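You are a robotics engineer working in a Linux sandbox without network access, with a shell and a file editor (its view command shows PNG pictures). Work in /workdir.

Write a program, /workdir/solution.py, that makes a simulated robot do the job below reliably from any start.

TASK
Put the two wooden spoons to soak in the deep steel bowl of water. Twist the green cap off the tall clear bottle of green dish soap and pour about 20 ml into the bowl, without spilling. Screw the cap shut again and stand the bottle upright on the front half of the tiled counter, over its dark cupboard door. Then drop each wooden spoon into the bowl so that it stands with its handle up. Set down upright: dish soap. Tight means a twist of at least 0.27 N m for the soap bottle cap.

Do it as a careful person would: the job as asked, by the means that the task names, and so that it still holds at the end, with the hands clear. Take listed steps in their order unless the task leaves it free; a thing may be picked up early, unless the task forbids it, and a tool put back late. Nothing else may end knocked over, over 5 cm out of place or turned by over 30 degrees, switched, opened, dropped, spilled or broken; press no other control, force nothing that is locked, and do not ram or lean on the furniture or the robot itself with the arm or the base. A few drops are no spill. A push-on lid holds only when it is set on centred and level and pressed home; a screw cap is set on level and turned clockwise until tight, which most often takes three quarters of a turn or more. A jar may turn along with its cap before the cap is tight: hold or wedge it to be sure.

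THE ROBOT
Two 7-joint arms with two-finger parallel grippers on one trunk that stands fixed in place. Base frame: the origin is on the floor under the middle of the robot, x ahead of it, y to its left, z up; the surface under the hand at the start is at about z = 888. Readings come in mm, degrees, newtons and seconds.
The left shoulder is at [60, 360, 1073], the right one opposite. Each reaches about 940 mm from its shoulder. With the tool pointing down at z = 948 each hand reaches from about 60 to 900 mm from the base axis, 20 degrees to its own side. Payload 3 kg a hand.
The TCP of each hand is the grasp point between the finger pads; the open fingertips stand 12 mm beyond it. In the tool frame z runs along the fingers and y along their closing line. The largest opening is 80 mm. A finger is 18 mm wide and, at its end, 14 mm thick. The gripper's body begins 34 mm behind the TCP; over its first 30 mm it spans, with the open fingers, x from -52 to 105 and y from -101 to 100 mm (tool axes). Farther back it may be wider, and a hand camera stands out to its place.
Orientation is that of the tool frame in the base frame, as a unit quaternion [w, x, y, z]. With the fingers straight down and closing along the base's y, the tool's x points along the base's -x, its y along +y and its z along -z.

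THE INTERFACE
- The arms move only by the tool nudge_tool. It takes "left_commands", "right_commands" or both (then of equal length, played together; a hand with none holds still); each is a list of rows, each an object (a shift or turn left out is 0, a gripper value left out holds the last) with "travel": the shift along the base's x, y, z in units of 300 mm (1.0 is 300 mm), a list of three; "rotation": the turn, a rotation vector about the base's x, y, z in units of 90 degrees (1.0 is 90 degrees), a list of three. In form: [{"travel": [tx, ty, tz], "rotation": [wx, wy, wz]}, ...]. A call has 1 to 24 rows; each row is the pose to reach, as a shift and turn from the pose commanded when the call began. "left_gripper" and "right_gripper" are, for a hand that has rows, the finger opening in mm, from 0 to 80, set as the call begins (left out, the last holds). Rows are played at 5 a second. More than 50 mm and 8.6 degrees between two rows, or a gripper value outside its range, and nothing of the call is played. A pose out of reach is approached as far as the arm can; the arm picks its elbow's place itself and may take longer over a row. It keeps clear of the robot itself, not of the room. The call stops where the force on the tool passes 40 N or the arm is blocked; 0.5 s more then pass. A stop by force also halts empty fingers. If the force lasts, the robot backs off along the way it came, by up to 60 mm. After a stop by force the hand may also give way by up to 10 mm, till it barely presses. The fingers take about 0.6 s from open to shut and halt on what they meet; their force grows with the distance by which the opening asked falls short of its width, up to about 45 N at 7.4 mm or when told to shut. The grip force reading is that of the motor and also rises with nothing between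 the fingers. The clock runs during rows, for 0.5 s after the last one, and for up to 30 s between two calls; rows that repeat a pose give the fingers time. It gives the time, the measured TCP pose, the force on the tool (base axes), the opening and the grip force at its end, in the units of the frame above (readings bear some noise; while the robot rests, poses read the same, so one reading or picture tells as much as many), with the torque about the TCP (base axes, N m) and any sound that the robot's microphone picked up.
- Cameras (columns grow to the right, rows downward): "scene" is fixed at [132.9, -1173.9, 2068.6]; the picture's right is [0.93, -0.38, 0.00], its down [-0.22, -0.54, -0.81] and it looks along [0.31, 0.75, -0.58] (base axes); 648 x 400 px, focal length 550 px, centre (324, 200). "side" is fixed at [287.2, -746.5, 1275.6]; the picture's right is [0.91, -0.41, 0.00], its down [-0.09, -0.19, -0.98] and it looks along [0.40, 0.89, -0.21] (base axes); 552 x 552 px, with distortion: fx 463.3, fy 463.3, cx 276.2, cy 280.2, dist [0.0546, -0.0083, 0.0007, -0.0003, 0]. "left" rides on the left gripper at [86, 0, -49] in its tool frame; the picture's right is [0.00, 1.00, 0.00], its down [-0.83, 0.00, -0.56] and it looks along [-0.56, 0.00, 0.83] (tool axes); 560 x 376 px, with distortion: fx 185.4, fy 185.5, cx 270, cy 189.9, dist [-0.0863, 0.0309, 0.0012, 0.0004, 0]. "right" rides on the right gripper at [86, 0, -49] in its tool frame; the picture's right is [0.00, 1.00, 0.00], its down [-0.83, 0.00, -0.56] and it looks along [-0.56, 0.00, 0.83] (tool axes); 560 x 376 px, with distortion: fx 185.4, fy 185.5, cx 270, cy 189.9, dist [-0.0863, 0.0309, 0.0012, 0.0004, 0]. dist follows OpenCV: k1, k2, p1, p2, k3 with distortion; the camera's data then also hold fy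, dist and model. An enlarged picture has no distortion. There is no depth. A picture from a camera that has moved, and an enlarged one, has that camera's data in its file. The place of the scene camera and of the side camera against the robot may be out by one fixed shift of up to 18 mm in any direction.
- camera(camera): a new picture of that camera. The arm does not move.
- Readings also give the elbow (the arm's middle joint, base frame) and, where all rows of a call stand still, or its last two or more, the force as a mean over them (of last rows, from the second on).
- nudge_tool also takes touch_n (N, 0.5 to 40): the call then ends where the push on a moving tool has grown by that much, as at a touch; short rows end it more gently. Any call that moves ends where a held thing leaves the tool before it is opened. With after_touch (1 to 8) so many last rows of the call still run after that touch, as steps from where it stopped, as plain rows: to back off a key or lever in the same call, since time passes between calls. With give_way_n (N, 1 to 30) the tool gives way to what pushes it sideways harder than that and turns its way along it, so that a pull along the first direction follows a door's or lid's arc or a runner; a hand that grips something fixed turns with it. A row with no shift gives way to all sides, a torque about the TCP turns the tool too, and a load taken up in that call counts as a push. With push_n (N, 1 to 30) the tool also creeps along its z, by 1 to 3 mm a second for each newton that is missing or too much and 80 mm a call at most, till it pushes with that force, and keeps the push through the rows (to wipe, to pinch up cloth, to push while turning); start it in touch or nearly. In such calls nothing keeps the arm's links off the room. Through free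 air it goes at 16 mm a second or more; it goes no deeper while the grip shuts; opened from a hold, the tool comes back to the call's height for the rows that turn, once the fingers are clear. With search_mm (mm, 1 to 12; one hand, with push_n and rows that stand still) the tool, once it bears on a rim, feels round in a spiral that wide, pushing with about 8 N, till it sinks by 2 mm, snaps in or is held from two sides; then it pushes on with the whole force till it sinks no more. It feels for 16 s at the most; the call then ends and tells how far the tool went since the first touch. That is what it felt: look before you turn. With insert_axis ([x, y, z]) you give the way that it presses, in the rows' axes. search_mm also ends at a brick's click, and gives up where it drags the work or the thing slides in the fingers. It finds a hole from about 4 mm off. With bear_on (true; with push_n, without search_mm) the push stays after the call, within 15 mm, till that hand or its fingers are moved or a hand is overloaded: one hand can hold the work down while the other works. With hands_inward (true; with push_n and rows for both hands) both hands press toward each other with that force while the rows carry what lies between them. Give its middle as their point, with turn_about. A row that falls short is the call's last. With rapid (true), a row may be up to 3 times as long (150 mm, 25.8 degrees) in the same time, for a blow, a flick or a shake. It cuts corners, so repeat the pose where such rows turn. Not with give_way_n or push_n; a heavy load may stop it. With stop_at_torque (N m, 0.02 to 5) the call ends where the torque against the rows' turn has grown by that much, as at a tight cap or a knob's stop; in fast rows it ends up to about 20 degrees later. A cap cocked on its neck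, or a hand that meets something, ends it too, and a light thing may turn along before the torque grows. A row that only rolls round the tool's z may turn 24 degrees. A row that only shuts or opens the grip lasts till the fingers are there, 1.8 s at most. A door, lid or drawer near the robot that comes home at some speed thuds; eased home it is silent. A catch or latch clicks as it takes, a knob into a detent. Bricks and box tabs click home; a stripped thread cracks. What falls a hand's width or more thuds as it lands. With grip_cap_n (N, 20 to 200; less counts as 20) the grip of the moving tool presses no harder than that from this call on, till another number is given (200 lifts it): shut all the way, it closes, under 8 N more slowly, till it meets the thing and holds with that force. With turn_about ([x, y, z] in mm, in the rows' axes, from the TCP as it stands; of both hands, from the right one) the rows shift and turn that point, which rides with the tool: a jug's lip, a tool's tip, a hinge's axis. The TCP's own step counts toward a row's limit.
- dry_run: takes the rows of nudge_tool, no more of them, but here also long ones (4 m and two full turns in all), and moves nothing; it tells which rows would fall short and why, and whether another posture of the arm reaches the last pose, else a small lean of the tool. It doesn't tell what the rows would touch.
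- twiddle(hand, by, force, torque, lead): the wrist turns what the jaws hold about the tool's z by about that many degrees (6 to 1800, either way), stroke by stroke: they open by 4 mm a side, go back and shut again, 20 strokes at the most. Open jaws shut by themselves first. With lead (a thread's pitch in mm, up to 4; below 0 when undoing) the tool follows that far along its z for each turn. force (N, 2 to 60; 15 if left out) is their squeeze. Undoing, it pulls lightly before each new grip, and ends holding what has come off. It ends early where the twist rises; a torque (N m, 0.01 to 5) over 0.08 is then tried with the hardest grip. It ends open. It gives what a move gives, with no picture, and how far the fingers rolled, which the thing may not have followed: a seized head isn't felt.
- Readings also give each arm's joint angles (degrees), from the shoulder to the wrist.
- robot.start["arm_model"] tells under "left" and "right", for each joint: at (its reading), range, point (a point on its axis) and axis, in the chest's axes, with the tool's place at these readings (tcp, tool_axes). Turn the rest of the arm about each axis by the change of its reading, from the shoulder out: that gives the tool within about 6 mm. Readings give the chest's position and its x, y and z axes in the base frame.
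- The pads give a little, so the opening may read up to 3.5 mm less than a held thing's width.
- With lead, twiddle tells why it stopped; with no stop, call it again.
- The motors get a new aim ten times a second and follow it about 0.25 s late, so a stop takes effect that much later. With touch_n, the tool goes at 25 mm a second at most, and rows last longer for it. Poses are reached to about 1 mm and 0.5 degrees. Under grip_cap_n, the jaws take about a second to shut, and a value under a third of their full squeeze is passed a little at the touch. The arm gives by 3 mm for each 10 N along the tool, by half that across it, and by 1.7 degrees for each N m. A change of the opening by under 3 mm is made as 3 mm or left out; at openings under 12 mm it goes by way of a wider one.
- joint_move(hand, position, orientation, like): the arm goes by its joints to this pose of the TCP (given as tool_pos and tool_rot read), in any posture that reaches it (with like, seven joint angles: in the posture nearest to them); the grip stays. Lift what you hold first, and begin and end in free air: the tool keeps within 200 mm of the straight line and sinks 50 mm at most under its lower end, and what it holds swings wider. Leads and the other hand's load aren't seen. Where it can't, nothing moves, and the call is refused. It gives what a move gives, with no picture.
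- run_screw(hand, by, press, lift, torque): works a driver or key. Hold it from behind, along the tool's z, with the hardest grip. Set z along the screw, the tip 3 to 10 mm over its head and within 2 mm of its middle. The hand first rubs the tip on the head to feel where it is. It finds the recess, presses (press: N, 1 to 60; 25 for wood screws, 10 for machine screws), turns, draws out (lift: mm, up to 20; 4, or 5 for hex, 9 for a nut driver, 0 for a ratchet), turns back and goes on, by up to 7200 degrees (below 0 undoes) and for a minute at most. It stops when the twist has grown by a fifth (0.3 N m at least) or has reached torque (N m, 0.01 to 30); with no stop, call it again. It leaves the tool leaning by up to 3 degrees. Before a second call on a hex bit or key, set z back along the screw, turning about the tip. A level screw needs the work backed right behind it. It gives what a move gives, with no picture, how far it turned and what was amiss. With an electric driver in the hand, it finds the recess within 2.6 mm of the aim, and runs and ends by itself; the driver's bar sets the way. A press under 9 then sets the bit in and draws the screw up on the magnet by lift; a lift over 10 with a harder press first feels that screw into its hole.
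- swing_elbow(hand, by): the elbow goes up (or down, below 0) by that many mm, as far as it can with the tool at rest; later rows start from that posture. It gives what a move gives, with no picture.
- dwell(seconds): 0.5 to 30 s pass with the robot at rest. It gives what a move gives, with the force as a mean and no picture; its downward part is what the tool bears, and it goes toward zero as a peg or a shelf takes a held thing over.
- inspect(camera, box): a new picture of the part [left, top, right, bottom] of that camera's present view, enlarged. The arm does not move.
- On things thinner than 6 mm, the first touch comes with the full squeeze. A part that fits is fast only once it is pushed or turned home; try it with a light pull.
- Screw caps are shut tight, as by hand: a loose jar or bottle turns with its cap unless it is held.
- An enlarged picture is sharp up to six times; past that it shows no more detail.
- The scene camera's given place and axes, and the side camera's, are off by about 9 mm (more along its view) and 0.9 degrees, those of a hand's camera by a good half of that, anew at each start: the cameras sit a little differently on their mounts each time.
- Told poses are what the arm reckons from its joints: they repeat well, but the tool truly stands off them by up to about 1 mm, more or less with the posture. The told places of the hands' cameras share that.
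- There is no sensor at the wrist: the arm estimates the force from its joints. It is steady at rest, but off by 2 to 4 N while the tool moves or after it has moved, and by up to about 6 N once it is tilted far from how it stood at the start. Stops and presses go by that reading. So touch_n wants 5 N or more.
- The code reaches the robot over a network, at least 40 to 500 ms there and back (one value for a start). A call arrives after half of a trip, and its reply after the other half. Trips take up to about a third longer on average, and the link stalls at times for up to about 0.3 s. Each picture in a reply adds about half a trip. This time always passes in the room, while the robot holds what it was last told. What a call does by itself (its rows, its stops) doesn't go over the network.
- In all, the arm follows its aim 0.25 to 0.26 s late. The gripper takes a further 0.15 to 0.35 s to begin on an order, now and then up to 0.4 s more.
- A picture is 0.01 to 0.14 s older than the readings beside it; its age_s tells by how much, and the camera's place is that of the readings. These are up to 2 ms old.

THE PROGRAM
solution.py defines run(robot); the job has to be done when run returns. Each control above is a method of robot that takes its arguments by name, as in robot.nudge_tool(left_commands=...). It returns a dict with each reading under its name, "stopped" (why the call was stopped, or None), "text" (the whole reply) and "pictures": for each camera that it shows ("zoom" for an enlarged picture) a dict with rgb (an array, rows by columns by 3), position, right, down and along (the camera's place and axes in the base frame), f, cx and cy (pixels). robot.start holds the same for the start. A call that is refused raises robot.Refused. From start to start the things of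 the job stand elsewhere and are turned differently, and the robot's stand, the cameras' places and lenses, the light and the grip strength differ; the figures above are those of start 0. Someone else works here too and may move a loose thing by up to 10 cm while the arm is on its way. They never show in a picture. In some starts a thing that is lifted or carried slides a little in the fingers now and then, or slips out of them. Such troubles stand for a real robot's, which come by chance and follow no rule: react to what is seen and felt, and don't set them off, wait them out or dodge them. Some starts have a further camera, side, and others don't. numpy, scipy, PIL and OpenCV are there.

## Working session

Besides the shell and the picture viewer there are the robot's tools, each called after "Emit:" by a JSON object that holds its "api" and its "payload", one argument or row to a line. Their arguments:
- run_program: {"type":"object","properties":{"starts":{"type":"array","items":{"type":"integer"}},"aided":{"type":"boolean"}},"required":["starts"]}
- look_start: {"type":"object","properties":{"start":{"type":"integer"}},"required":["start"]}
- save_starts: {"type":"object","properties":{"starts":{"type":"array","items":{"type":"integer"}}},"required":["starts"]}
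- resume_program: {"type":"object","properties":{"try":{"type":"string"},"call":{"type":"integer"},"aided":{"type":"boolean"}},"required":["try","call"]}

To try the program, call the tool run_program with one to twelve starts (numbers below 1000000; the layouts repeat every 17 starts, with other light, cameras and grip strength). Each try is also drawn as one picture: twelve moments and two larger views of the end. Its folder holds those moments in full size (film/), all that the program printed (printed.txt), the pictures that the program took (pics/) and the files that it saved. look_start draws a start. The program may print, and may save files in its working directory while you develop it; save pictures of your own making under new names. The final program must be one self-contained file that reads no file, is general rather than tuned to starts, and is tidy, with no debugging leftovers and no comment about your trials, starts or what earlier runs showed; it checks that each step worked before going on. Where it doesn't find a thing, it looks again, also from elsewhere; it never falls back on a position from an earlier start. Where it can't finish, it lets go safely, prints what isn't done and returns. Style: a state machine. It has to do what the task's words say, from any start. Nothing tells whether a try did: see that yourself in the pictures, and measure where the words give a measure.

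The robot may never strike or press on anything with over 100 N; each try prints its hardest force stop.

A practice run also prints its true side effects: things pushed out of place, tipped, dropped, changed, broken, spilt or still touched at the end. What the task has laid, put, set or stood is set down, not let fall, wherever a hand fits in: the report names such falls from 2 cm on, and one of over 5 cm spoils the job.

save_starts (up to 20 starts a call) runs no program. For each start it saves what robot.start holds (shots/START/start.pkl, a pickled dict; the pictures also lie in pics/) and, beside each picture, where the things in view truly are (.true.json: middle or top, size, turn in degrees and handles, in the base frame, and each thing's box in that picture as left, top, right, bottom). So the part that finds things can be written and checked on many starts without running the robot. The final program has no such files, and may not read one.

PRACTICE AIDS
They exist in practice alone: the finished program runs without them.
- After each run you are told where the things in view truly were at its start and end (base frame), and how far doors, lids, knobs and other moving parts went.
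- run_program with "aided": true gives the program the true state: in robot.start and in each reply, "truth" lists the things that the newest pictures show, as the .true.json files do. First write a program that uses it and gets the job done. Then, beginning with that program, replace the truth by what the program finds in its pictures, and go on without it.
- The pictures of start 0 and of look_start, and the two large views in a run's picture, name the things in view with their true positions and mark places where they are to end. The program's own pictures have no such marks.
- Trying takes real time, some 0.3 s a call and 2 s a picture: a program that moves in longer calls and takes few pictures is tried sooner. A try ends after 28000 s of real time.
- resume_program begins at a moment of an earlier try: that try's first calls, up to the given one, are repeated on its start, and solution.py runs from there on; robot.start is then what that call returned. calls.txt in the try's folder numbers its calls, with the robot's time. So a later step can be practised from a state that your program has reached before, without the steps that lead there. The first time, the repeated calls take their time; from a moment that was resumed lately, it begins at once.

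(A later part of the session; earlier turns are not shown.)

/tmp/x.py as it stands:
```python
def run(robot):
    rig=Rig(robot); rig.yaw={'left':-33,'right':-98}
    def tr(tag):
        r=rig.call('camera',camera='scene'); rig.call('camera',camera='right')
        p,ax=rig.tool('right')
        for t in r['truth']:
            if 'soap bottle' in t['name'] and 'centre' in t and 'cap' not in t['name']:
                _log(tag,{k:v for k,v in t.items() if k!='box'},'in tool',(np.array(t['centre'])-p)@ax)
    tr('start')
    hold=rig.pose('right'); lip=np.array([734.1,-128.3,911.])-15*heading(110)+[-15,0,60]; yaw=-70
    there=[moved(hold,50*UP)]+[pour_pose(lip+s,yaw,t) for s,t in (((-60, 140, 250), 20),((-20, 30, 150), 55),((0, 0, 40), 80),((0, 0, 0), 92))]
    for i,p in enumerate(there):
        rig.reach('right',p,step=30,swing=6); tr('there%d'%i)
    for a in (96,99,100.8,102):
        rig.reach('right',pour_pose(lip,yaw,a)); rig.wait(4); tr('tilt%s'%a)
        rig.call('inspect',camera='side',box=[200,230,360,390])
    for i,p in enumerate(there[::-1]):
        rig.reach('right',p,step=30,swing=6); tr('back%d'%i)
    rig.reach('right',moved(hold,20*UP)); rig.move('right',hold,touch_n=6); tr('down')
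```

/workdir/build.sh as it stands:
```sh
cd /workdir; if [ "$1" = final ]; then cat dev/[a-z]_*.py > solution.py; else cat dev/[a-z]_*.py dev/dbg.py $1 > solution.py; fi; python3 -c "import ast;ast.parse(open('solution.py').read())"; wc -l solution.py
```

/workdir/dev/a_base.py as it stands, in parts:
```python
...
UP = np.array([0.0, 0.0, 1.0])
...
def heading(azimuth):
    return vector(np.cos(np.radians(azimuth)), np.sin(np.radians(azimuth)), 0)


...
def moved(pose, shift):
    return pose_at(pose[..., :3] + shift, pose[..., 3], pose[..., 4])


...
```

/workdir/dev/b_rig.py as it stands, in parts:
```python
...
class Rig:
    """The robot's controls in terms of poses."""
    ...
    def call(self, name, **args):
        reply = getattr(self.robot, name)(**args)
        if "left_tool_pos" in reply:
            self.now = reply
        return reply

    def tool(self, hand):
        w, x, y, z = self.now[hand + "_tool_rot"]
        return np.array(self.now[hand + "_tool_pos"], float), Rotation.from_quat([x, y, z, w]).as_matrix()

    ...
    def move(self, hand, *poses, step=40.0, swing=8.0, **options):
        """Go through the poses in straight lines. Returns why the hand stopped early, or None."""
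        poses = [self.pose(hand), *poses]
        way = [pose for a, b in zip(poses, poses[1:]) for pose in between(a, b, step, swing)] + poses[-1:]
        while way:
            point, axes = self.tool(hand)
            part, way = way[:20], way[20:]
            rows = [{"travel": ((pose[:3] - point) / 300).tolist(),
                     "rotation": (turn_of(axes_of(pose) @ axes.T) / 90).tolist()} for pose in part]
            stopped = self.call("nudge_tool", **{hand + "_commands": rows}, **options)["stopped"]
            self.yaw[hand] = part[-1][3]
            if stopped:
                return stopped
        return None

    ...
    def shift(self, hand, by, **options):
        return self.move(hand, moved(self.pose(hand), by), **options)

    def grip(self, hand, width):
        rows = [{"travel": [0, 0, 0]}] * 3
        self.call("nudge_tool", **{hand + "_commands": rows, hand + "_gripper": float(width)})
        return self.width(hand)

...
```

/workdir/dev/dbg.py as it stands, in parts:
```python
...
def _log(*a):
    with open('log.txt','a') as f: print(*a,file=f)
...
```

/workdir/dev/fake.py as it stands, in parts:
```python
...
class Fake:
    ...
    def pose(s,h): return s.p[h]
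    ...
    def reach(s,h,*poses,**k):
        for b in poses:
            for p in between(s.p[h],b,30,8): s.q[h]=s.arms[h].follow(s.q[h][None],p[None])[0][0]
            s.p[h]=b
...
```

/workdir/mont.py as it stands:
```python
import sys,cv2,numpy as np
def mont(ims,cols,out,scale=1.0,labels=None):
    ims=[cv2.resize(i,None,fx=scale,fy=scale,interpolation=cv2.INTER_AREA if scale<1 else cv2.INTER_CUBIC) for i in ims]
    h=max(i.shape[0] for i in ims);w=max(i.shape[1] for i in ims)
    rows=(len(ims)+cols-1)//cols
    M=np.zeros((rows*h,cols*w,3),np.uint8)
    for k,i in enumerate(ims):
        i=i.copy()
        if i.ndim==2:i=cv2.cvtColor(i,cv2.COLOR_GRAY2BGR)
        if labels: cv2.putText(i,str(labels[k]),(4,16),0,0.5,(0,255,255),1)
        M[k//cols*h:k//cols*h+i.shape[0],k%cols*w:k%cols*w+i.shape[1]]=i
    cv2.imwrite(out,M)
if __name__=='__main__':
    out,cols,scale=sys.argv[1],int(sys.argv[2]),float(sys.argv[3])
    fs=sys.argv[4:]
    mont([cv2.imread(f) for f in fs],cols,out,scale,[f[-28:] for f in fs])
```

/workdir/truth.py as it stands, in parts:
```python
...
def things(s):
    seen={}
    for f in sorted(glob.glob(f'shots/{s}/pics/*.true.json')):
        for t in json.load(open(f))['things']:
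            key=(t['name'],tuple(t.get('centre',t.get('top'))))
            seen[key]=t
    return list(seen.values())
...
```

Emit:
{"api": "resume_program", "payload": {
  "try": "011_start1",
  "call": 58,
  "aided": true
}}

```text
start 1: the program crashed; ended at 102 s after 1 calls; force stops 0; side effects: dish soap is still touched; dish soap/cap is still touched; picture: runs/012_start1/film.png
truly, at the start (base frame, mm): dish soap bottle middle [571.0, 267.0, 1019.0], turned 27.0 degrees; mixer bowl middle [738.0, -137.0, 835.0], turned -90.0 degrees; tiled counter top [630.0, 250.0, 888.0], turned -90.0 degrees; wooden spoon middle [544.0, -145.0, 896.0], turned 74.0 degrees; wooden spoon middle [789.0, 136.0, 896.0], turned -171.0 degrees; soap bottle cap middle [571.0, 267.0, 1148.0], turned 27.0 degrees; bottle cap middle [847.0, 368.0, 1118.0], turned -90.0 degrees; microwave timer dial middle [670.0, 707.0, 1397.0], turned to 0.0 degrees (shut 0.0, open 300.0); microwave power dial middle [670.0, 707.0, 1494.0], turned to 180.0 degrees (shut 0.0, open 180.0)
truly, at the end (base frame, mm): dish soap bottle middle [621.0, 345.0, 1019.0], turned 82.0 degrees; mixer bowl middle [738.0, -137.0, 835.0], turned -90.0 degrees; tiled counter top [630.0, 250.0, 888.0], turned -90.0 degrees; wooden spoon middle [544.0, -145.0, 896.0], turned 74.0 degrees; wooden spoon middle [789.0, 136.0, 896.0], turned -171.0 degrees; soap bottle cap middle [485.0, 432.0, 1029.0], turned -88.0 degrees; almond milk bottle middle [847.0, 368.0, 1000.0], turned -90.0 degrees; bottle cap middle [847.0, 368.0, 1118.0], turned -90.0 degrees; hand gel bottle middle [934.0, 264.0, 980.0], turned -50.0 degrees; small water jug middle [711.0, 668.0, 915.0], turned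 60.0 degrees; hand soap bottle middle [1000.0, 328.0, 1008.0], turned 170.0 degrees; bottle brush middle [1000.0, 398.0, 1052.0], turned -90.0 degrees; small jar middle [1000.0, 398.0, 953.0], turned -90.0 degrees; hand soap pump middle [999.0, 323.0, 1157.0], slid to -0.0 (shut 0.0, open 13.0); frozen hash brown middle [900.0, 630.0, 876.0], turned -10.0 degrees
truly, parts that move: microwave timer dial turns from 0 (shut) to 300 (open) degrees: 0 at the start, 0 to 0 on the way, 0 at the end; microwave power dial turns from 0 (shut) to 180 (open) degrees: 180 at the start, 180 to 180 on the way, 180 at the end; hand sink cold tap turns from 0 (shut) to 90 (open) degrees: 0 at the start, 0 to 0 on the way, 0 at the end; hand sink hot tap turns from 0 (shut) to 90 (open) degrees: 0 at the start, 0 to 0 on the way, 0 at the end; hand soap pump slides from 0 (shut) to 13 (open) mm: -0 at the start, -0 to -0 on the way, -0 at the end
Traceback (most recent call last):
  File "solution.py", line 1116, in run
    tr('start')
    ~~^^^^^^^^^
  File "solution.py", line 1111, in tr
    r=rig.call('camera',camera='scene'); rig.call('camera',camera='right')
  File "solution.py", line 1082, in call2
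    if 'truth' in r and name in ('camera','inspect'): _log('   truth',[(t['name'][-6:],t['centre'],t['yaw'],t['tilt']) for t in r['truth'] if 'centre' in t and ('soap' in t['name'] or 'spoon' in t['name'])])
                                                                                                   ~^^^^^^^
KeyError: 'yaw'
```

```bash
cd /workdir && python3 -c "
import json,glob
f=sorted(glob.glob('shots/1/pics/*.true.json'))[0]
d=json.load(open(f))
for t in (d if isinstance(d,list) else d.get('things',d))[:5]: print(t)
"; cat truth.py | head -20
```

```text
{'name': 'dish soap bottle', 'centre': [571.0, 267.0, 1019.0], 'size': [82.0, 50.0, 262.0], 'yaw': 27.0, 'tilt': 0, 'foot_top_z': [888.0, 1150.0], 'box': [228, 111, 261, 169]}
{'name': 'mixer bowl', 'centre': [738.0, -137.0, 835.0], 'size': [237.0, 200.0, 150.0], 'yaw': -90.0, 'tilt': 8, 'foot_top_z': [742.0, 929.0], 'handles': [[737.0, -252.0, 845.0]], 'box': [103, 144, 175, 205]}
{'name': 'tiled counter', 'top': [630.0, 250.0, 888.0], 'size': [300.0, 240.0], 'yaw': -90.0}
{'name': 'wooden spoon', 'centre': [544.0, -145.0, 896.0], 'size': [299.0, 48.0, 16.0], 'yaw': 74.0, 'tilt': 0, 'foot_top_z': [888.0, 904.0], 'handles': [[527.0, -202.0, 894.0]], 'box': [38, 98, 158, 138]}
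{'name': 'wooden spoon', 'centre': [789.0, 136.0, 896.0], 'size': [299.0, 48.0, 16.0], 'yaw': -171.0, 'tilt': 0, 'foot_top_z': [888.0, 904.0], 'handles': [[848.0, 145.0, 894.0]], 'box': [196, 149, 229, 223]}
import json,glob,pickle,sys
def things(s):
    seen={}
    for f in sorted(glob.glob(f'shots/{s}/pics/*.true.json')):
        for t in json.load(open(f))['things']:
            key=(t['name'],tuple(t.get('centre',t.get('top'))))
            seen[key]=t
    return list(seen.values())
if __name__=='__main__':
  for s in (map(int,sys.argv[1:]) if len(sys.argv)>1 else range(17)):
    st=pickle.load(open(f'shots/{s}/start.pkl','rb'))
    print('---',s,st['left_tool_pos'],st['right_tool_pos'],list(st['pictures']), st['chest position'], st['pictures']['left']['f'],st['pictures']['left']['rgb'].shape,st['pictures']['scene']['position'])
    for t in sorted(things(s),key=lambda t:t['name']):
        print('   ',t['name'],t.get('centre',t.get('top')),t.get('size'),t.get('yaw'),t.get('tilt'),t.get('foot_top_z'),t.get('handles',''),{k:v for k,v in t.items() if k not in ('name','centre','top','size','yaw','tilt','foot_top_z','handles','box')} or '')
```

```bash
cd /workdir && python3 - <<'E'
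s=open('dev/dbg.py').read()
s=s.replace("(t['name'][-6:],t['centre'],t['yaw'],t['tilt'])","(t['name'][-6:],t['centre'],t.get('yaw'),t.get('tilt'))").replace("('soap' in t['name'] or 'spoon' in t['name'])","t['name'] in ('dish soap bottle','soap bottle cap','wooden spoon')")
open('dev/dbg.py','w').write(s)
E
sh build.sh /tmp/x.py
```

```text
1126 solution.py
```

Emit:
{"api": "resume_program", "payload": {
  "try": "011_start1",
  "call": 58,
  "aided": true
}}

```text
start 1: the program ran to its end; ended at 154 s after 56 calls; force stops 0; side effects: dish soap is still touched; dish soap/cap is still touched; picture: runs/013_start1/film.png
truly, at the start (base frame, mm): dish soap bottle middle [571.0, 267.0, 1019.0], turned 27.0 degrees; mixer bowl middle [738.0, -137.0, 835.0], turned -90.0 degrees; tiled counter top [630.0, 250.0, 888.0], turned -90.0 degrees; wooden spoon middle [544.0, -145.0, 896.0], turned 74.0 degrees; wooden spoon middle [789.0, 136.0, 896.0], turned -171.0 degrees; soap bottle cap middle [571.0, 267.0, 1148.0], turned 27.0 degrees; bottle cap middle [847.0, 368.0, 1118.0], turned -90.0 degrees; microwave timer dial middle [670.0, 707.0, 1397.0], turned to 0.0 degrees (shut 0.0, open 300.0); microwave power dial middle [670.0, 707.0, 1494.0], turned to 180.0 degrees (shut 0.0, open 180.0)
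truly, at the end (base frame, mm): dish soap bottle middle [622.0, 345.0, 1021.0], turned 82.0 degrees; mixer bowl middle [738.0, -137.0, 835.0], turned -90.0 degrees; tiled counter top [630.0, 250.0, 888.0], turned -90.0 degrees; wooden spoon middle [544.0, -145.0, 896.0], turned 74.0 degrees; wooden spoon middle [789.0, 136.0, 896.0], turned -171.0 degrees; soap bottle cap middle [486.0, 432.0, 1029.0], turned -88.0 degrees; almond milk bottle middle [847.0, 368.0, 1000.0], turned -90.0 degrees; bottle cap middle [847.0, 368.0, 1118.0], turned -90.0 degrees; hand gel bottle middle [934.0, 264.0, 980.0], turned -50.0 degrees; small water jug middle [711.0, 668.0, 915.0], turned 60.0 degrees; hand soap bottle middle [1000.0, 328.0, 1008.0], turned 170.0 degrees; bottle brush middle [1000.0, 398.0, 1052.0], turned -90.0 degrees; small jar middle [1000.0, 398.0, 953.0], turned -90.0 degrees; hand soap pump middle [999.0, 323.0, 1157.0], slid to -0.0 (shut 0.0, open 13.0); frozen hash brown middle [900.0, 630.0, 876.0], turned -10.0 degrees; cream cleanser middle [610.0, 356.0, 559.0], turned -86.0 degrees
truly, parts that move: microwave timer dial turns from 0 (shut) to 300 (open) degrees: 0 at the start, 0 to 0 on the way, 0 at the end; microwave power dial turns from 0 (shut) to 180 (open) degrees: 180 at the start, 180 to 180 on the way, 180 at the end; hand soap pump slides from 0 (shut) to 13 (open) mm: -0 at the start, -0 to -0 on the way, -0 at the end; hand sink hot tap turns from 0 (shut) to 90 (open) degrees: 0 at the start, 0 to 0 on the way, 0 at the end; hand sink cold tap turns from 0 (shut) to 90 (open) degrees: 0 at the start, 0 to 0 on the way, 0 at the end
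```

```bash
cd /workdir && grep -v "^   truth" runs/013_start1/log.txt | cut -c1-230 | sed -e "s/'name': 'dish soap bottle', //" -e "s/'size': \[82.0, 50.0, 262.0\], //"
```

```text
start {'centre': [621.0, 345.0, 1019.0], 'yaw': 82.0, 'tilt': 0, 'foot_top_z': [888.0, 1150.0]} in tool [31.  -0.3  9.5]
start {'name': 'hand soap bottle', 'centre': [1000.0, 328.0, 1008.0], 'size': [72.0, 72.0, 240.0], 'yaw': 170.0, 'tilt': 0, 'foot_top_z': [888.0, 1128.0]} in tool [ 19.2 377.4  45.6]
3 t103 nudge r  [ 619.8  335.8 1037.6  -98.   -90. ] F [-2.9  2.7  0.5] w 38.9 q [36, 56, 20, 62, 111, 36, 45] 
there0 {'centre': [621.0, 345.0, 1069.0], 'yaw': 82.0, 'tilt': 0, 'foot_top_z': [938.0, 1200.0]} in tool [31.4  0.   9.3]
there0 {'name': 'hand soap bottle', 'centre': [1000.0, 328.0, 1008.0], 'size': [72.0, 72.0, 240.0], 'yaw': 170.0, 'tilt': 0, 'foot_top_z': [888.0, 1128.0]} in tool [-30.7 377.5  45. ]
6 t107 nudge r  [ 689.5  -72.8 1076.2  -70.   -69.9] F [-2.3  0.5 -1.1] w 38.9 q [6, 34, 4, 83, 65, 89, 61] 
there1 {'centre': [683.0, -54.0, 1102.0], 'yaw': 110.0, 'tilt': 20, 'foot_top_z': [965.0, 1239.0]} in tool [31.1  0.3  9.8]
9 t110 nudge r  [ 753.8 -247.3 1044.5  -69.9  -34.8] F [ 0.4  2.4 -1.8] w 38.9 q [6, 38, -8, 69, 37, 88, 62] 
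there2 {'centre': [743.0, -218.0, 1055.0], 'yaw': 110.0, 'tilt': 55, 'foot_top_z': [946.0, 1163.0]} in tool [31.6 -0.1  9.2]
12 t112 nudge r  [ 780.4 -296.1 1002.4  -70.   -10.1] F [ 0.   0.4 -2. ] w 38.5 q [16, 39, -18, 74, 22, 74, 64] 
there3 {'centre': [770.0, -267.0, 999.0], 'yaw': 108.0, 'tilt': 76, 'foot_top_z': [927.0, 1070.0]} in tool [29.8  0.2  8.8]
15 t114 nudge r  [ 778.9 -293.2  996.8  -70.2    1.7] F [-0.4  0.8 -1.1] w 38.5 q [22, 37, -22, 79, 13, 66, 69] 
there4 {'centre': [769.0, -266.0, 987.0], 'yaw': 110.0, 'tilt': 88, 'foot_top_z': [941.0, 1033.0]} in tool [29.2 -0.1  8.9]
18 t115 nudge r  [ 779.1 -292.2 1007.3  -69.8    6.2] F [ 0.3  0.5 -1.3] w 38.5 q [25, 36, -24, 80, 9, 66, 71] 
19 t120 dwell r {'seconds': 4.0} [ 779.2 -292.2 1007.3  -69.8    6.1] F [ 0.4  0.7 -1.5] w 38.5 q [25, 36, -24, 80, 9, 66, 71] 
tilt96 {'centre': [769.0, -266.0, 995.0], 'yaw': -71.0, 'tilt': 92, 'foot_top_z': [949.0, 1041.0]} in tool [29.3 -0.5  9.3]
23 t121 nudge r  [ 777.6 -289.2 1016.6  -70.3    9. ] F [-0.2 -0.2 -0.7] w 38.5 q [27, 35, -26, 80, 6, 65, 73] 
24 t126 dwell r {'seconds': 4.0} [ 777.5 -289.3 1016.6  -70.3    9. ] F [-0.3  0.  -0.7] w 38.5 q [27, 35, -26, 80, 6, 65, 73] 
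tilt99 {'centre': [768.0, -263.0, 1003.0], 'yaw': -70.0, 'tilt': 95, 'foot_top_z': [951.0, 1056.0]} in tool [29.8 -0.1  9. ]
28 t127 nudge r  [ 777.1 -288.8 1020.7  -70.    10.9] F [ 1.5  0.5 -1.1] w 38.5 q [28, 35, -26, 81, 4, 64, 74] 
29 t132 dwell r {'seconds': 4.0} [ 777.  -288.7 1020.6  -69.9   10.9] F [ 1.5  0.6 -0.9] w 38.5 q [28, 35, -26, 81, 4, 64, 74] 
tilt100.8 {'centre': [768.0, -263.0, 1006.0], 'yaw': -69.0, 'tilt': 97, 'foot_top_z': [949.0, 1063.0]} in tool [29.5  0.4  9.2]
33 t133 nudge r  [ 777.2 -287.2 1024.3  -69.9   11.7] F [ 1.   1.7 -0.5] w 38.5 q [28, 35, -27, 81, 4, 64, 75] 
34 t138 dwell r {'seconds': 4.0} [ 777.2 -287.3 1024.2  -69.9   11.7] F [ 1.   1.5 -0.4] w 38.5 q [28, 35, -27, 81, 4, 64, 75] 
tilt102 {'centre': [768.0, -262.0, 1009.0], 'yaw': -68.0, 'tilt': 98, 'foot_top_z': [951.0, 1068.0]} in tool [29.5 -0.   9.4]
38 t140 nudge r  [ 779.3 -294.2  996.8  -69.9    2.2] F [-0.4  1.6 -1.4] w 38.5 q [22, 37, -22, 79, 12, 67, 69] 
back0 {'centre': [769.0, -267.0, 987.0], 'yaw': 122.0, 'tilt': 88, 'foot_top_z': [942.0, 1031.0]} in tool [29.4 -0.3  8.7]
41 t141 nudge r  [ 780.1 -295.4 1002.2  -70.1  -10.3] F [-0.5  1.4 -1.2] w 38.5 q [15, 39, -18, 73, 22, 74, 64] 
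back1 {'centre': [770.0, -266.0, 999.0], 'yaw': 109.0, 'tilt': 76, 'foot_top_z': [927.0, 1071.0]} in tool [30.   0.5  8.7]
44 t144 nudge r  [ 753.6 -248.  1044.8  -70.1  -35. ] F [ 0.9  1.7 -1.1] w 38.5 q [7, 38, -10, 70, 38, 88, 62] 
back2 {'centre': [744.0, -220.0, 1054.0], 'yaw': 110.0, 'tilt': 51, 'foot_top_z': [940.0, 1169.0]} in tool [29.5  0.5  9.5]
47 t146 nudge r  [ 689.3  -72.3 1075.5  -70.1  -69.6] F [-1.9  2.3 -1.4] w 38.5 q [6, 34, 4, 83, 65, 89, 61] 
back3 {'centre': [683.0, -55.0, 1100.0], 'yaw': 110.0, 'tilt': 17, 'foot_top_z': [963.0, 1237.0]} in tool [29.4  0.1  8.7]
50 t150 nudge r  [ 619.5  335.7 1038.3  -97.7  -90. ] F [-3.5  0.7  0.9] w 38.5 q [35, 56, 22, 62, 110, 35, 45] 
back4 {'centre': [621.0, 345.0, 1067.0], 'yaw': 82.0, 'tilt': 4, 'foot_top_z': [934.0, 1201.0]} in tool [28.7  0.2  9.4]
back4 {'name': 'hand soap bottle', 'centre': [1000.0, 328.0, 1008.0], 'size': [72.0, 72.0, 240.0], 'yaw': 170.0, 'tilt': 0, 'foot_top_z': [888.0, 1128.0]} in tool [-30.3 378.1  43.3]
53 t151 nudge r  [ 620.9  335.5 1008.1  -98.1  -90. ] F [-2.8  2.4  0.3] w 38.5 q [34, 59, 22, 61, 111, 36, 42] 
54 t153 nudge r {'touch_n': 6} [620.6 336.3 991.8 -98.1 -90. ] F [-4.6  3.3  1.6] w 38.5 q [36, 60, 20, 60, 113, 37, 41] right joints allow a turn about the tool's z of: [80.0, -260.0] | stopped in row 2 (right hand): the force on
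down {'centre': [622.0, 345.0, 1021.0], 'yaw': 82.0, 'tilt': 4, 'foot_top_z': [887.0, 1155.0]} in tool [29.2  0.2  8.8]
down {'name': 'hand soap bottle', 'centre': [1000.0, 328.0, 1008.0], 'size': [72.0, 72.0, 240.0], 'yaw': 170.0, 'tilt': 0, 'foot_top_z': [888.0, 1128.0]} in tool [ 16.2 376.7  45.5]
```

```bash
cd /workdir && ls runs/013_start1/pics | grep png | tr '\n' ' '; R=$(ls runs/013_start1/pics/*_right.png); python3 mont.py v/a.png 3 1 $(echo $R | tr ' ' '\n' | sed -n '2p;4p;5p;6p;9p;10p;11p;15p;16p')
```

```text
073_zoom.png 074_scene.png 075_right.png 077_scene.png 078_right.png 080_scene.png 081_right.png 083_scene.png 084_right.png 086_scene.png 087_right.png 089_scene.png 090_right.png 093_scene.png 094_right.png 095_zoom.png 098_scene.png 099_right.png 100_zoom.png 103_scene.png 104_right.png 105_zoom.png 108_scene.png 109_right.png 110_zoom.png 112_scene.png 113_right.png 115_scene.png 116_right.png 118_scene.png 119_right.png 121_scene.png 122_right.png 124_scene.png 125_right.png 128_scene.png 129_right.png 
```

View /workdir/v/a.png

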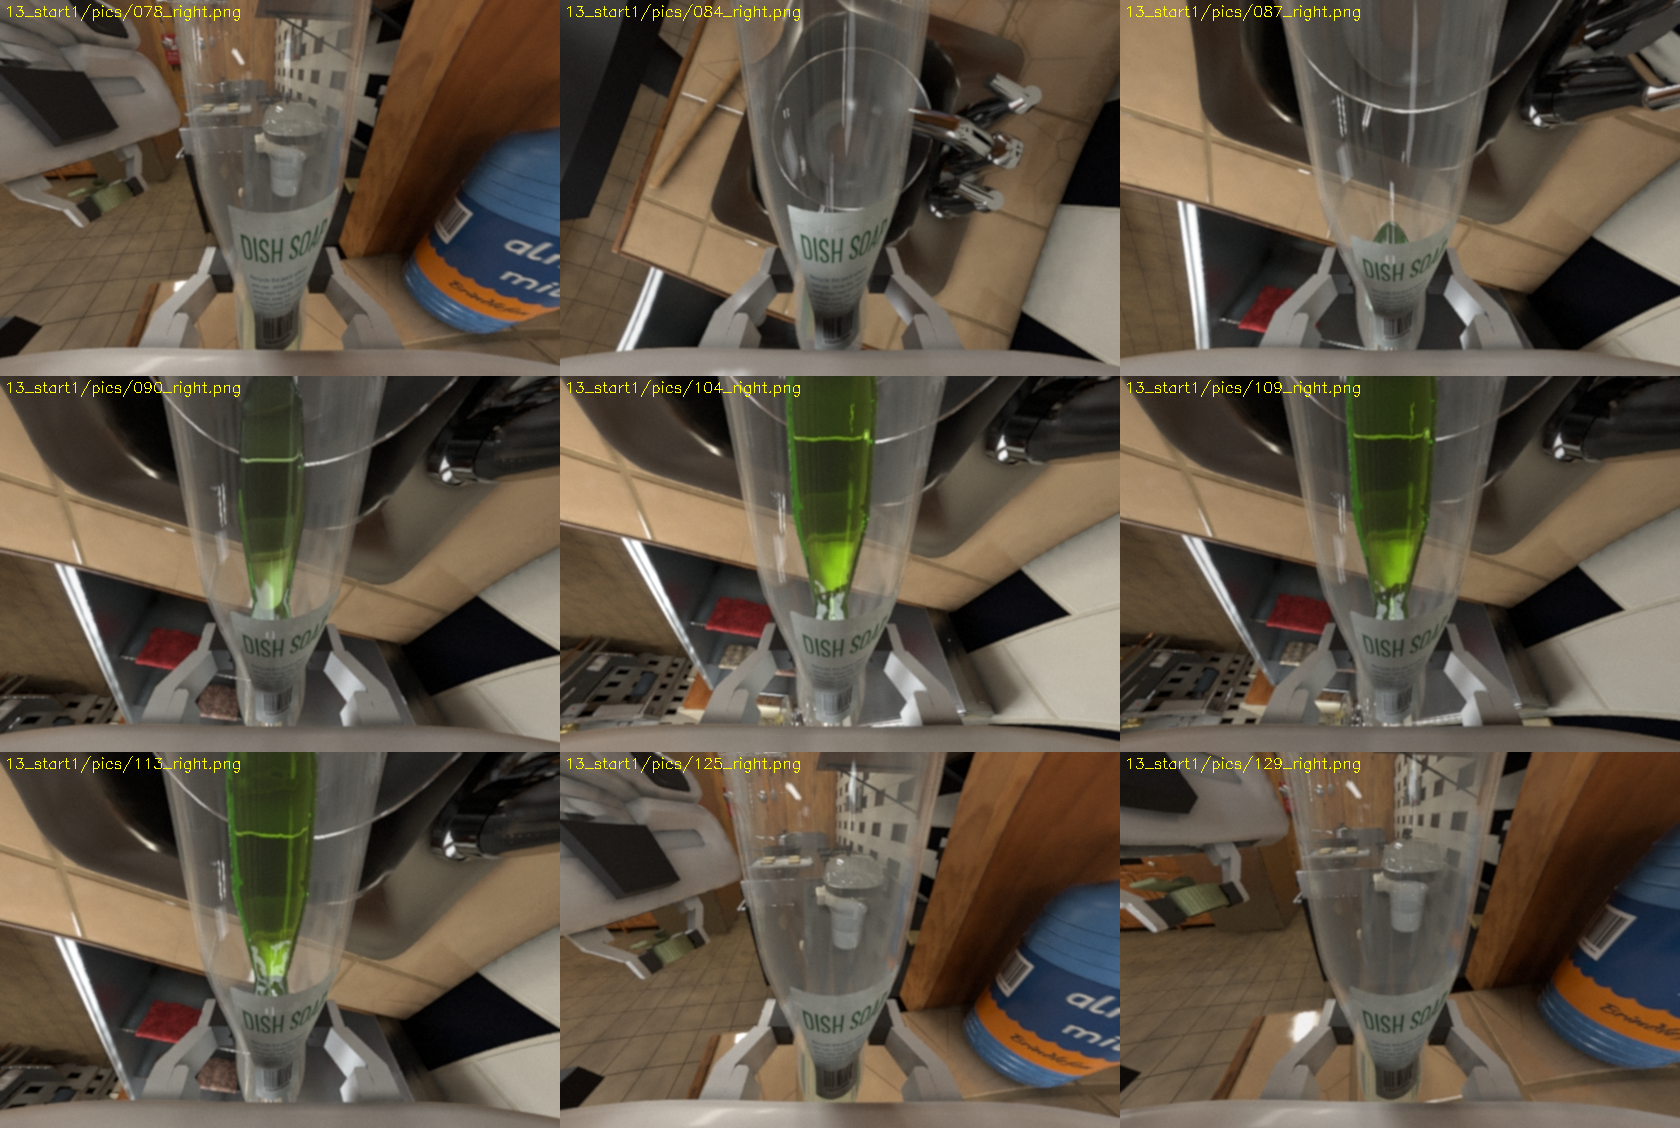

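```bash
cd /workdir && cat > /tmp/x.py <<'E'
def run(robot):
    rig=Rig(robot); rig.yaw={'left':-33,'right':-98}
    seat=np.array([621.2,345,1157.7,94.6,0])
    def zl():
        r=rig.call('inspect',camera='left',box=[190,110,350,270]); _log('   right',rig.pose('right'),rig.tool('right')[1][:,0]*162+rig.tool('right')[0])
    rig.reach('left',np.array([485.7,431.4,1190,-32.6,0]),moved(seat,55*UP),step=30)
    for off in ((0,0),(2,0),(-2,0),(0,2),(0,-2),(4,0),(-4,0),(0,4),(0,-4),(0,-7)):
        p=moved(seat,[*off,0]); _log('--- off',off)
        rig.reach('left',moved(p,12*UP))
        rig.move('left',moved(p,-8*UP),touch_n=6,step=4); zl()
        if rig.pose('left')[2]>1155:
            r=rig.call('nudge_tool',left_commands=[{'travel':[0,0,0]}]*5,push_n=8,search_mm=8); _log(r['text'][-300:].replace('\n',' | ')); zl()
        rig.shift('left',15*UP,step=5)
E
sh build.sh /tmp/x.py
```

```text
1120 solution.py
```

Emit:
{"api": "resume_program", "payload": {
  "try": "011_start1",
  "call": 58,
  "aided": true
}}

```text
start 1: the program ran to its end; ended at 213 s after 52 calls; force stops 0; side effects: dish soap is still touched; dish soap/cap is still touched; picture: runs/014_start1/film.png
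truly, at the start (base frame, mm): dish soap bottle middle [571.0, 267.0, 1019.0], turned 27.0 degrees; mixer bowl middle [738.0, -137.0, 835.0], turned -90.0 degrees; tiled counter top [630.0, 250.0, 888.0], turned -90.0 degrees; wooden spoon middle [544.0, -145.0, 896.0], turned 74.0 degrees; wooden spoon middle [789.0, 136.0, 896.0], turned -171.0 degrees; soap bottle cap middle [571.0, 267.0, 1148.0], turned 27.0 degrees; bottle cap middle [847.0, 368.0, 1118.0], turned -90.0 degrees; microwave timer dial middle [670.0, 707.0, 1397.0], turned to 0.0 degrees (shut 0.0, open 300.0); microwave power dial middle [670.0, 707.0, 1494.0], turned to 180.0 degrees (shut 0.0, open 180.0)
truly, at the end (base frame, mm): dish soap bottle middle [620.0, 345.0, 1019.0], turned 82.0 degrees; mixer bowl middle [738.0, -137.0, 835.0], turned -90.0 degrees; tiled counter top [630.0, 250.0, 888.0], turned -90.0 degrees; wooden spoon middle [544.0, -145.0, 896.0], turned 74.0 degrees; wooden spoon middle [789.0, 136.0, 896.0], turned -171.0 degrees; soap bottle cap middle [629.0, 334.0, 1169.0], turned 42.0 degrees; bottle cap middle [847.0, 368.0, 1118.0], turned -90.0 degrees; almond milk bottle middle [847.0, 368.0, 1000.0], turned -90.0 degrees; hand gel bottle middle [934.0, 264.0, 980.0], turned -50.0 degrees; small water jug middle [711.0, 668.0, 915.0], turned 60.0 degrees; hand soap pump middle [999.0, 323.0, 1157.0], slid to -0.0 (shut 0.0, open 13.0); hand soap bottle middle [1000.0, 328.0, 1008.0], turned 170.0 degrees; bottle brush middle [1000.0, 398.0, 1052.0], turned -90.0 degrees; small jar middle [1000.0, 398.0, 953.0], turned -90.0 degrees; frozen hash brown middle [900.0, 630.0, 876.0], turned -10.0 degrees; microwave timer dial middle [670.0, 707.0, 1397.0],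 turned to 0.0 degrees (shut 0.0, open 300.0)
truly, parts that move: microwave timer dial turns from 0 (shut) to 300 (open) degrees: 0 at the start, 0 to 0 on the way, 0 at the end; microwave power dial turns from 0 (shut) to 180 (open) degrees: 180 at the start, 180 to 180 on the way, 180 at the end; hand soap pump slides from 0 (shut) to 13 (open) mm: -0 at the start, -0 to -0 on the way, -0 at the end
```

```bash
cd /workdir && cat runs/014_start1/log.txt | sed -e 's/ q \[[^]]*\]//' -e 's/left joints allow[^|]*|//' | cut -c1-330
```

```text
1 t106 nudge l  [ 604.7  355.8 1210.    78.2    0.3] F [-0.3  0.7 -0.2] w 30.3 
2 t108 nudge l  [ 621.1  344.  1212.5   94.5    0. ] F [-0.1  1.2 -1.4] w 30.3 
--- off (0, 0)
3 t109 nudge l  [ 621.5  345.6 1169.7   94.9    0. ] F [ 1.  -0.3  0.6] w 30.3 
4 t111 nudge l {'touch_n': 6} [ 621.   344.6 1152.7   94.6   -0. ] F [2.4 0.9 1.1] w 30.3  stopped in row 7 (left hand): the force on the tool changed by as much as was asked; the commanded pose now lies on the row's line, as far along as the tool got
   truth [('bottle', [621.0, 345.0, 1019.0], 82.0, 0), (' spoon', [544.0, -145.0, 896.0], 74.0, 0), (' spoon', [789.0, 136.0, 896.0], -171.0, 0), ('le cap', [621.0, 345.0, 1151.0], 42.0, 0)]
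   right [620.2 335.4 987.9 -98.  -90. ] [ 619.9  335.4 1149.9]
6 t113 nudge l  [ 621.   344.7 1167.8   94.6   -0. ] F [0.3 0.6 0.1] w 30.3 
--- off (2, 0)
7 t114 nudge l  [ 623.   345.2 1169.4   94.6    0. ] F [-0.8  0.8  0.2] w 30.3 
8 t116 nudge l {'touch_n': 6} [ 623.9  344.6 1152.6   94.6    0.1] F [ 1.  -0.3  4.9] w 30.3 
   truth [('bottle', [621.0, 345.0, 1019.0], 82.0, 0), (' spoon', [544.0, -145.0, 896.0], 74.0, 0), (' spoon', [789.0, 136.0, 896.0], -171.0, 0), ('le cap', [624.0, 345.0, 1151.0], 42.0, 0)]
   right [620.3 335.2 987.9 -98.  -90. ] [ 620.3  335.2 1149.9]
10 t117 nudge l  [ 623.2  344.9 1165.1   94.8    0. ] F [ 1.8  0.8 -0.5] w 30.3 
--- off (-2, 0)
11 t118 nudge l  [ 619.8  345.  1169.    94.8    0. ] F [ 2.4 -0.5  1.1] w 30.3 
12 t120 nudge l {'touch_n': 6} [ 619.7  344.7 1152.8   94.2    0.1] F [4.2 0.5 5.2] w 30.3 
   truth [('bottle', [621.0, 345.0, 1019.0], 82.0, 0), (' spoon', [544.0, -145.0, 896.0], 74.0, 0), (' spoon', [789.0, 136.0, 896.0], -171.0, 0), ('le cap', [620.0, 345.0, 1151.0], 41.0, 0)]
   right [619.7 335.4 987.9 -97.9 -90.1] [ 619.   335.1 1149.9]
14 t122 nudge l  [ 619.4  345.3 1164.7   94.1    0. ] F [0.9 0.3 0.2] w 30.3 
--- off (0, 2)
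15 t122 nudge l  [ 620.8  346.9 1170.7   94.8   -0. ] F [ 1.  -1.  -1.6] w 30.3 
16 t124 nudge l {'touch_n': 6} [ 621.1  346.6 1160.    94.6   -0.1] F [2.1 0.3 1.6] w 30.3  stopped in row 5 (left hand): the force on the tool changed by as much as was asked; the commanded pose now lies on the row's line, as far along as the tool got
   truth [('bottle', [621.0, 345.0, 1019.0], 82.0, 0), (' spoon', [544.0, -145.0, 896.0], 74.0, 0), (' spoon', [789.0, 136.0, 896.0], -171.0, 0), ('le cap', [621.0, 347.0, 1159.0], 42.0, 1)]
   right [620.3 335.2 987.9 -98.  -90. ] [ 620.3  335.2 1149.9]
18 t133 nudge l {'push_n': 8, 'search_mm': 8} [ 618.9  343.4 1153.    94.6    0.3] F [1.4 0.5 1.5] w 30.3  the left tool went since the first touch: [-2.3, -3.0, -6.9] | stopped in row 5 (left hand): it sank and bears again, or is held from two sides; the commanded pose is now the measured one
-20.0] | the left tool went since the first touch: [-2.3, -3.0, -6.9] | chest position: [-0.1, -0.3, 1073.0] | chest axes: [[1.0, 0.0, 0.0], [0.0, 1.0, 0.0001], [0.0, -0.0001, 1.0]] | stopped in row 5 (left hand): it sank and bears again, or is held from two sides; the commanded pose is now the measured one
   truth [('bottle', [620.0, 345.0, 1019.0], 82.0, 1), (' spoon', [544.0, -145.0, 896.0], 74.0, 0), (' spoon', [789.0, 136.0, 896.0], -171.0, 0), ('le cap', [619.0, 344.0, 1151.0], 42.0, 1)]
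   right [619.5 335.5 988.2 -98.  -89.8] [ 618.7  336.  1150.2]
20 t134 nudge l  [ 619.4  344.  1168.    94.6    0.2] F [ 1.3  0.3 -0.2] w 30.3 
--- off (0, -2)
21 t135 nudge l  [ 620.5  342.8 1169.1   94.6    0.2] F [ 0.7  1.4 -0.9] w 30.3 
22 t137 nudge l {'touch_n': 6} [ 621.   343.8 1152.8   94.6    0. ] F [1.1 1.4 2.5] w 30.3  stopped in row 6 (left hand): the force on the tool changed by as much as was asked; the commanded pose now lies on the row's line, as far along as the tool got
   truth [('bottle', [621.0, 344.0, 1019.0], 82.0, 0), (' spoon', [544.0, -145.0, 896.0], 74.0, 0), (' spoon', [789.0, 136.0, 896.0], -171.0, 0), ('le cap', [621.0, 344.0, 1151.0], 42.0, 0)]
   right [619.8 335.4 987.9 -98.  -89.7] [ 619.4  336.2 1149.9]
24 t139 nudge l  [ 620.6  343.7 1167.7   94.6   -0.1] F [ 0.5  0.4 -0.5] w 30.3 
--- off (4, 0)
25 t140 nudge l  [ 625.8  344.8 1169.8   94.6    0.2] F [ 1.8  0.  -0.9] w 30.3 
26 t141 nudge l {'touch_n': 6} [ 625.7  344.8 1160.    94.6    0.2] F [0.2 0.  2. ] w 30.3  stopped in row 5 (left hand): the force on the tool changed by as much as was asked; the commanded pose now lies on the row's line, as far along as the tool got
   truth [('bottle', [621.0, 344.0, 1019.0], 82.0, 0), (' spoon', [544.0, -145.0, 896.0], 74.0, 0), (' spoon', [789.0, 136.0, 896.0], -171.0, 0), ('le cap', [626.0, 345.0, 1159.0], 42.0, 0)]
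   right [619.8 335.3 987.9 -98.  -89.7] [ 619.4  336.1 1149.9]
28 t151 nudge l {'push_n': 8, 'search_mm': 8} [ 622.7  341.  1153.1   94.6    0.4] F [1.  0.5 1.1] w 30.3  the left tool went since the first touch: [-3.0, -3.7, -6.8] | stopped in row 5 (left hand): it sank and bears again, or is held from two sides; the commanded pose is now the measured one
300.0, -20.0] | the left tool went since the first touch: [-3.0, -3.7, -6.8] | chest position: [-0.1, -0.2, 1073.0] | chest axes: [[1.0, 0.0, 0.0], [0.0, 1.0, 0.0], [0.0, 0.0, 1.0]] | stopped in row 5 (left hand): it sank and bears again, or is held from two sides; the commanded pose is now the measured one
   truth [('bottle', [622.0, 344.0, 1019.0], 82.0, 1), (' spoon', [544.0, -145.0, 896.0], 74.0, 0), (' spoon', [789.0, 136.0, 896.0], -171.0, 0), ('le cap', [623.0, 342.0, 1152.0], 42.0, 1)]
   right [620.2 334.9 988.2 -98.  -89.7] [ 620.4  335.7 1150.2]
30 t153 nudge l  [ 623.   340.8 1168.2   94.6    0.4] F [ 1.1 -0.9  0. ] w 30.3 
--- off (-4, 0)
31 t154 nudge l  [ 617.9  345.2 1169.6   94.6    0. ] F [2.2 0.3 0.5] w 30.3 
32 t155 nudge l {'touch_n': 6} [ 616.7  344.9 1160.3   94.6    0. ] F [0.5 0.6 0.9] w 30.3  stopped in row 4 (left hand): the force on the tool changed by as much as was asked; the commanded pose now lies on the row's line, as far along as the tool got
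   truth [('bottle', [622.0, 343.0, 1019.0], 82.0, 1), (' spoon', [544.0, -145.0, 896.0], 74.0, 0), (' spoon', [789.0, 136.0, 896.0], -171.0, 0), ('le cap', [617.0, 346.0, 1159.0], 42.0, 1)]
   right [620.5 334.7 988.1 -98.  -89.7] [ 620.1  335.5 1150.1]
34 t164 nudge l {'push_n': 8, 'search_mm': 8} [ 616.8  342.4 1146.4   94.6    0.1] F [2.  1.4 2. ] w 30.3  the left tool went since the first touch: [-0.4, -2.4, -13.8] | stopped in row 5 (left hand): it sank and bears again, or is held from two sides; the commanded pose is now the measured one
00.0, -20.0] | the left tool went since the first touch: [-0.4, -2.4, -13.8] | chest position: [-0.1, -0.2, 1073.0] | chest axes: [[1.0, 0.0, 0.0], [0.0, 1.0, 0.0], [0.0, 0.0, 1.0]] | stopped in row 5 (left hand): it sank and bears again, or is held from two sides; the commanded pose is now the measured one
   truth [('bottle', [621.0, 344.0, 1019.0], 82.0, 1), (' spoon', [544.0, -145.0, 896.0], 74.0, 0), (' spoon', [789.0, 136.0, 896.0], -171.0, 0), ('le cap', [617.0, 343.0, 1145.0], 42.0, 1)]
   right [620.1 335.1 988.2 -98.  -89.8] [ 618.5  335.9 1150.2]
36 t166 nudge l  [ 616.5  342.5 1160.7   94.6    0.1] F [ 0.2 -0.3 -0.9] w 30.3 
--- off (0, 4)
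37 t167 nudge l  [ 620.9  349.  1170.3   94.8    0.1] F [ 0.3 -0.3 -0.8] w 30.3 
38 t168 nudge l {'touch_n': 6} [ 621.4  349.3 1160.3   94.6    0.1] F [0.2 0.8 1.5] w 30.3  stopped in row 5 (left hand): the force on the tool changed by as much as was asked; the commanded pose now lies on the row's line, as far along as the tool got
   truth [('bottle', [621.0, 344.0, 1019.0], 82.0, 1), (' spoon', [544.0, -145.0, 896.0], 74.0, 0), (' spoon', [789.0, 136.0, 896.0], -171.0, 0), ('le cap', [622.0, 350.0, 1159.0], 42.0, 1)]
   right [620.  335.1 988.2 -97.9 -89.7] [ 618.6  336.  1150.2]
40 t186 nudge l {'push_n': 8, 'search_mm': 8} [ 620.3  343.4 1160.1   94.6   -0.2] F [3.3 1.7 5.8] w 30.3  the left tool went since the first touch: [-1.5, -5.7, -0.1]
61.1, 113.0, 37.6, 40.0] | right_elbow: [297.0, -155.0, 1166.1] |  the left tool went since the first touch: [-1.5, -5.7, -0.1] | chest position: [-0.2, -0.3, 1073.0] | chest axes: [[1.0, 0.0, 0.0002], [0.0, 1.0, 0.0001], [-0.0002, -0.0001, 1.0]]
   truth [('bottle', [619.0, 344.0, 1019.0], 82.0, 1), (' spoon', [544.0, -145.0, 896.0], 74.0, 0), (' spoon', [789.0, 136.0, 896.0], -171.0, 0), ('le cap', [620.0, 344.0, 1159.0], 42.0, 0)]
   right [618.7 335.  988.6 -97.9 -89.7] [ 616.4  336.3 1150.6]
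42 t187 nudge l  [ 619.   343.  1171.1   94.6   -0. ] F [1.2 0.8 0.8] w 30.3 
--- off (0, -4)
43 t188 nudge l  [ 621.   341.4 1168.6   94.6   -0.4] F [ 0.4 -0.1  1.2] w 30.3 
44 t190 nudge l {'touch_n': 6} [ 621.4  341.5 1152.9   94.6    0.2] F [0.8 1.  5. ] w 30.3 
   truth [('bottle', [622.0, 343.0, 1019.0], 82.0, 1), (' spoon', [544.0, -145.0, 896.0], 74.0, 0), (' spoon', [789.0, 136.0, 896.0], -171.0, 0), ('le cap', [622.0, 342.0, 1151.0], 42.0, 1)]
   right [620.3 334.7 988.5 -98.1 -89.7] [ 619.5  335.6 1150.5]
46 t192 nudge l  [ 621.5  341.4 1165.9   94.6    0. ] F [0.4 1.2 0.7] w 30.3 
--- off (0, -7)
47 t193 nudge l  [ 621.6  337.7 1169.3   94.6   -0.1] F [ 1.9 -0.2  1.1] w 30.3 
48 t194 nudge l {'touch_n': 6} [ 621.6  337.4 1160.    94.6    0.4] F [ 1.2 -1.2  2.1] w 30.3  stopped in row 5 (left hand): the force on the tool changed by as much as was asked; the commanded pose now lies on the row's line, as far along as the tool got
   truth [('bottle', [620.0, 346.0, 1019.0], 82.0, 0), (' spoon', [544.0, -145.0, 896.0], 74.0, 0), (' spoon', [789.0, 136.0, 896.0], -171.0, 0), ('le cap', [622.0, 338.0, 1158.0], 42.0, 1)]
   right [619.  335.9 990.3 -97.9 -90. ] [ 618.   336.  1152.3]
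50 t212 nudge l {'push_n': 8, 'search_mm': 8} [ 627.7  336.4 1160.3   94.5    0.6] F [-1.3  5.4  9.8] w 30.3  the left tool went since the first touch: [5.9, -1.0, 0.6]
, 61.1, 113.8, 38.3, 40.4] | right_elbow: [299.1, -157.2, 1165.0] |  the left tool went since the first touch: [5.9, -1.0, 0.6] | chest position: [-0.3, -0.3, 1073.0] | chest axes: [[1.0, 0.0, 0.0002], [0.0, 1.0, 0.0001], [-0.0002, -0.0001, 1.0]]
   truth [('bottle', [622.0, 343.0, 1020.0], 82.0, 1), (' spoon', [544.0, -145.0, 896.0], 74.0, 0), (' spoon', [789.0, 136.0, 896.0], -171.0, 0), ('le cap', [628.0, 337.0, 1159.0], 42.0, 1)]
   right [620.2 333.9 991.  -98.1 -90.8] [ 621.8  331.4 1153. ]
52 t213 nudge l  [ 628.4  333.4 1170.5   94.3    0.4] F [1.1 0.2 1.9] w 30.3 
```

```bash
cd /workdir
cat > /tmp/x.py <<'E'
def run(robot):
    rig=Rig(robot); rig.yaw={'left':-45,'right':-98}
    hold=rig.pose('right'); out=[]
    def z(tag):
        r=rig.call('inspect',camera='right',box=[195,170,345,360]); out.append((tag,r['pictures']['zoom'],rig.tool('right'),[t for t in r['truth'] if t['name']=='dish soap bottle']))
    z('held'); rig.grip('right',60); z('open')
    a=heading(82)
    for dx,dz,p in ((3,0,0),(-3,0,0),(0,-3,0),(0,2,0),(0,0,4),(0,-2,-4),(3,-3,7),(-3,-5,-7),(0,-20,0),(0,0,0)):
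        q=moved(hold,dx*UP+dz*a); q[4]+=p; rig.reach('right',q,step=5,swing=3); z((dx,dz,p))
    rig.grip('right',0); z('held2')
    pickle.dump(out,open('lab.pkl','wb'))
E
sh build.sh /tmp/x.py; python3 - <<'E'
import sys; sys.path.insert(0,'.')
from truth import things
print([[t['yaw'] for t in things(n) if t['name'] in('dish soap bottle','soap bottle cap') and 'yaw' in t] for n in range(17)])
E
```

```text
1118 solution.py
[[1.0, 1.0], [27.0, 27.0], [-174.0, -174.0], [175.0, 175.0], [-15.0, -15.0], [145.0, 145.0], [61.0, 61.0], [137.0, 137.0], [130.0, 131.0], [-97.0, -97.0], [147.0, 147.0], [57.0, 57.0], [-54.0, -54.0], [41.0, 41.0], [-101.0, -101.0], [140.0, 141.0], [-15.0, -15.0]]
```

Emit:
{"api": "resume_program", "payload": {
  "try": "011_start1",
  "call": 47,
  "aided": true
}}

```text
start 1: the program ran to its end; ended at 82 s after 25 calls; force stops 0; side effects: dish soap is still touched; picture: runs/015_start1/film.png
truly, at the start (base frame, mm): dish soap bottle middle [571.0, 267.0, 1019.0], turned 27.0 degrees; mixer bowl middle [738.0, -137.0, 835.0], turned -90.0 degrees; tiled counter top [630.0, 250.0, 888.0], turned -90.0 degrees; wooden spoon middle [544.0, -145.0, 896.0], turned 74.0 degrees; wooden spoon middle [789.0, 136.0, 896.0], turned -171.0 degrees; soap bottle cap middle [571.0, 267.0, 1148.0], turned 27.0 degrees; bottle cap middle [847.0, 368.0, 1118.0], turned -90.0 degrees; microwave timer dial middle [670.0, 707.0, 1397.0], turned to 0.0 degrees (shut 0.0, open 300.0); microwave power dial middle [670.0, 707.0, 1494.0], turned to 180.0 degrees (shut 0.0, open 180.0)
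truly, at the end (base frame, mm): dish soap bottle middle [621.0, 344.0, 1019.0], turned 82.0 degrees; mixer bowl middle [738.0, -137.0, 835.0], turned -90.0 degrees; tiled counter top [630.0, 250.0, 888.0], turned -90.0 degrees; wooden spoon middle [544.0, -145.0, 896.0], turned 74.0 degrees; wooden spoon middle [789.0, 136.0, 896.0], turned -171.0 degrees; soap bottle cap middle [621.0, 344.0, 1148.0], turned 82.0 degrees; almond milk bottle middle [847.0, 368.0, 1000.0], turned -90.0 degrees; bottle cap middle [847.0, 368.0, 1118.0], turned -90.0 degrees; hand gel bottle middle [934.0, 264.0, 980.0], turned -50.0 degrees; small water jug middle [711.0, 668.0, 915.0], turned 60.0 degrees; hand soap bottle middle [1000.0, 328.0, 1008.0], turned 170.0 degrees; hand soap pump middle [999.0, 323.0, 1157.0], slid to -0.0 (shut 0.0, open 13.0); bottle brush middle [1000.0, 398.0, 1052.0], turned -90.0 degrees; small jar middle [1000.0, 398.0, 953.0], turned -90.0 degrees; microwave timer dial middle [670.0, 707.0, 1397.0], turned to 0.0 degrees (shut 0.0, open 300.0); frozen hash brown middle [900.0, 630.0, 876.0], turned -10.0 degrees
truly, parts that move: microwave timer dial turns from 0 (shut) to 300 (open) degrees: 0 at the start, 0 to 0 on the way, 0 at the end; microwave power dial turns from 0 (shut) to 180 (open) degrees: 180 at the start, 180 to 180 on the way, 180 at the end; hand sink cold tap turns from 0 (shut) to 90 (open) degrees: 0 at the start, 0 to 0 on the way, 0 at the end; hand sink hot tap turns from 0 (shut) to 90 (open) degrees: 0 at the start, 0 to 0 on the way, 0 at the end; hand soap pump slides from 0 (shut) to 13 (open) mm: -0 at the start, -0 to -0 on the way, -0 at the end
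```

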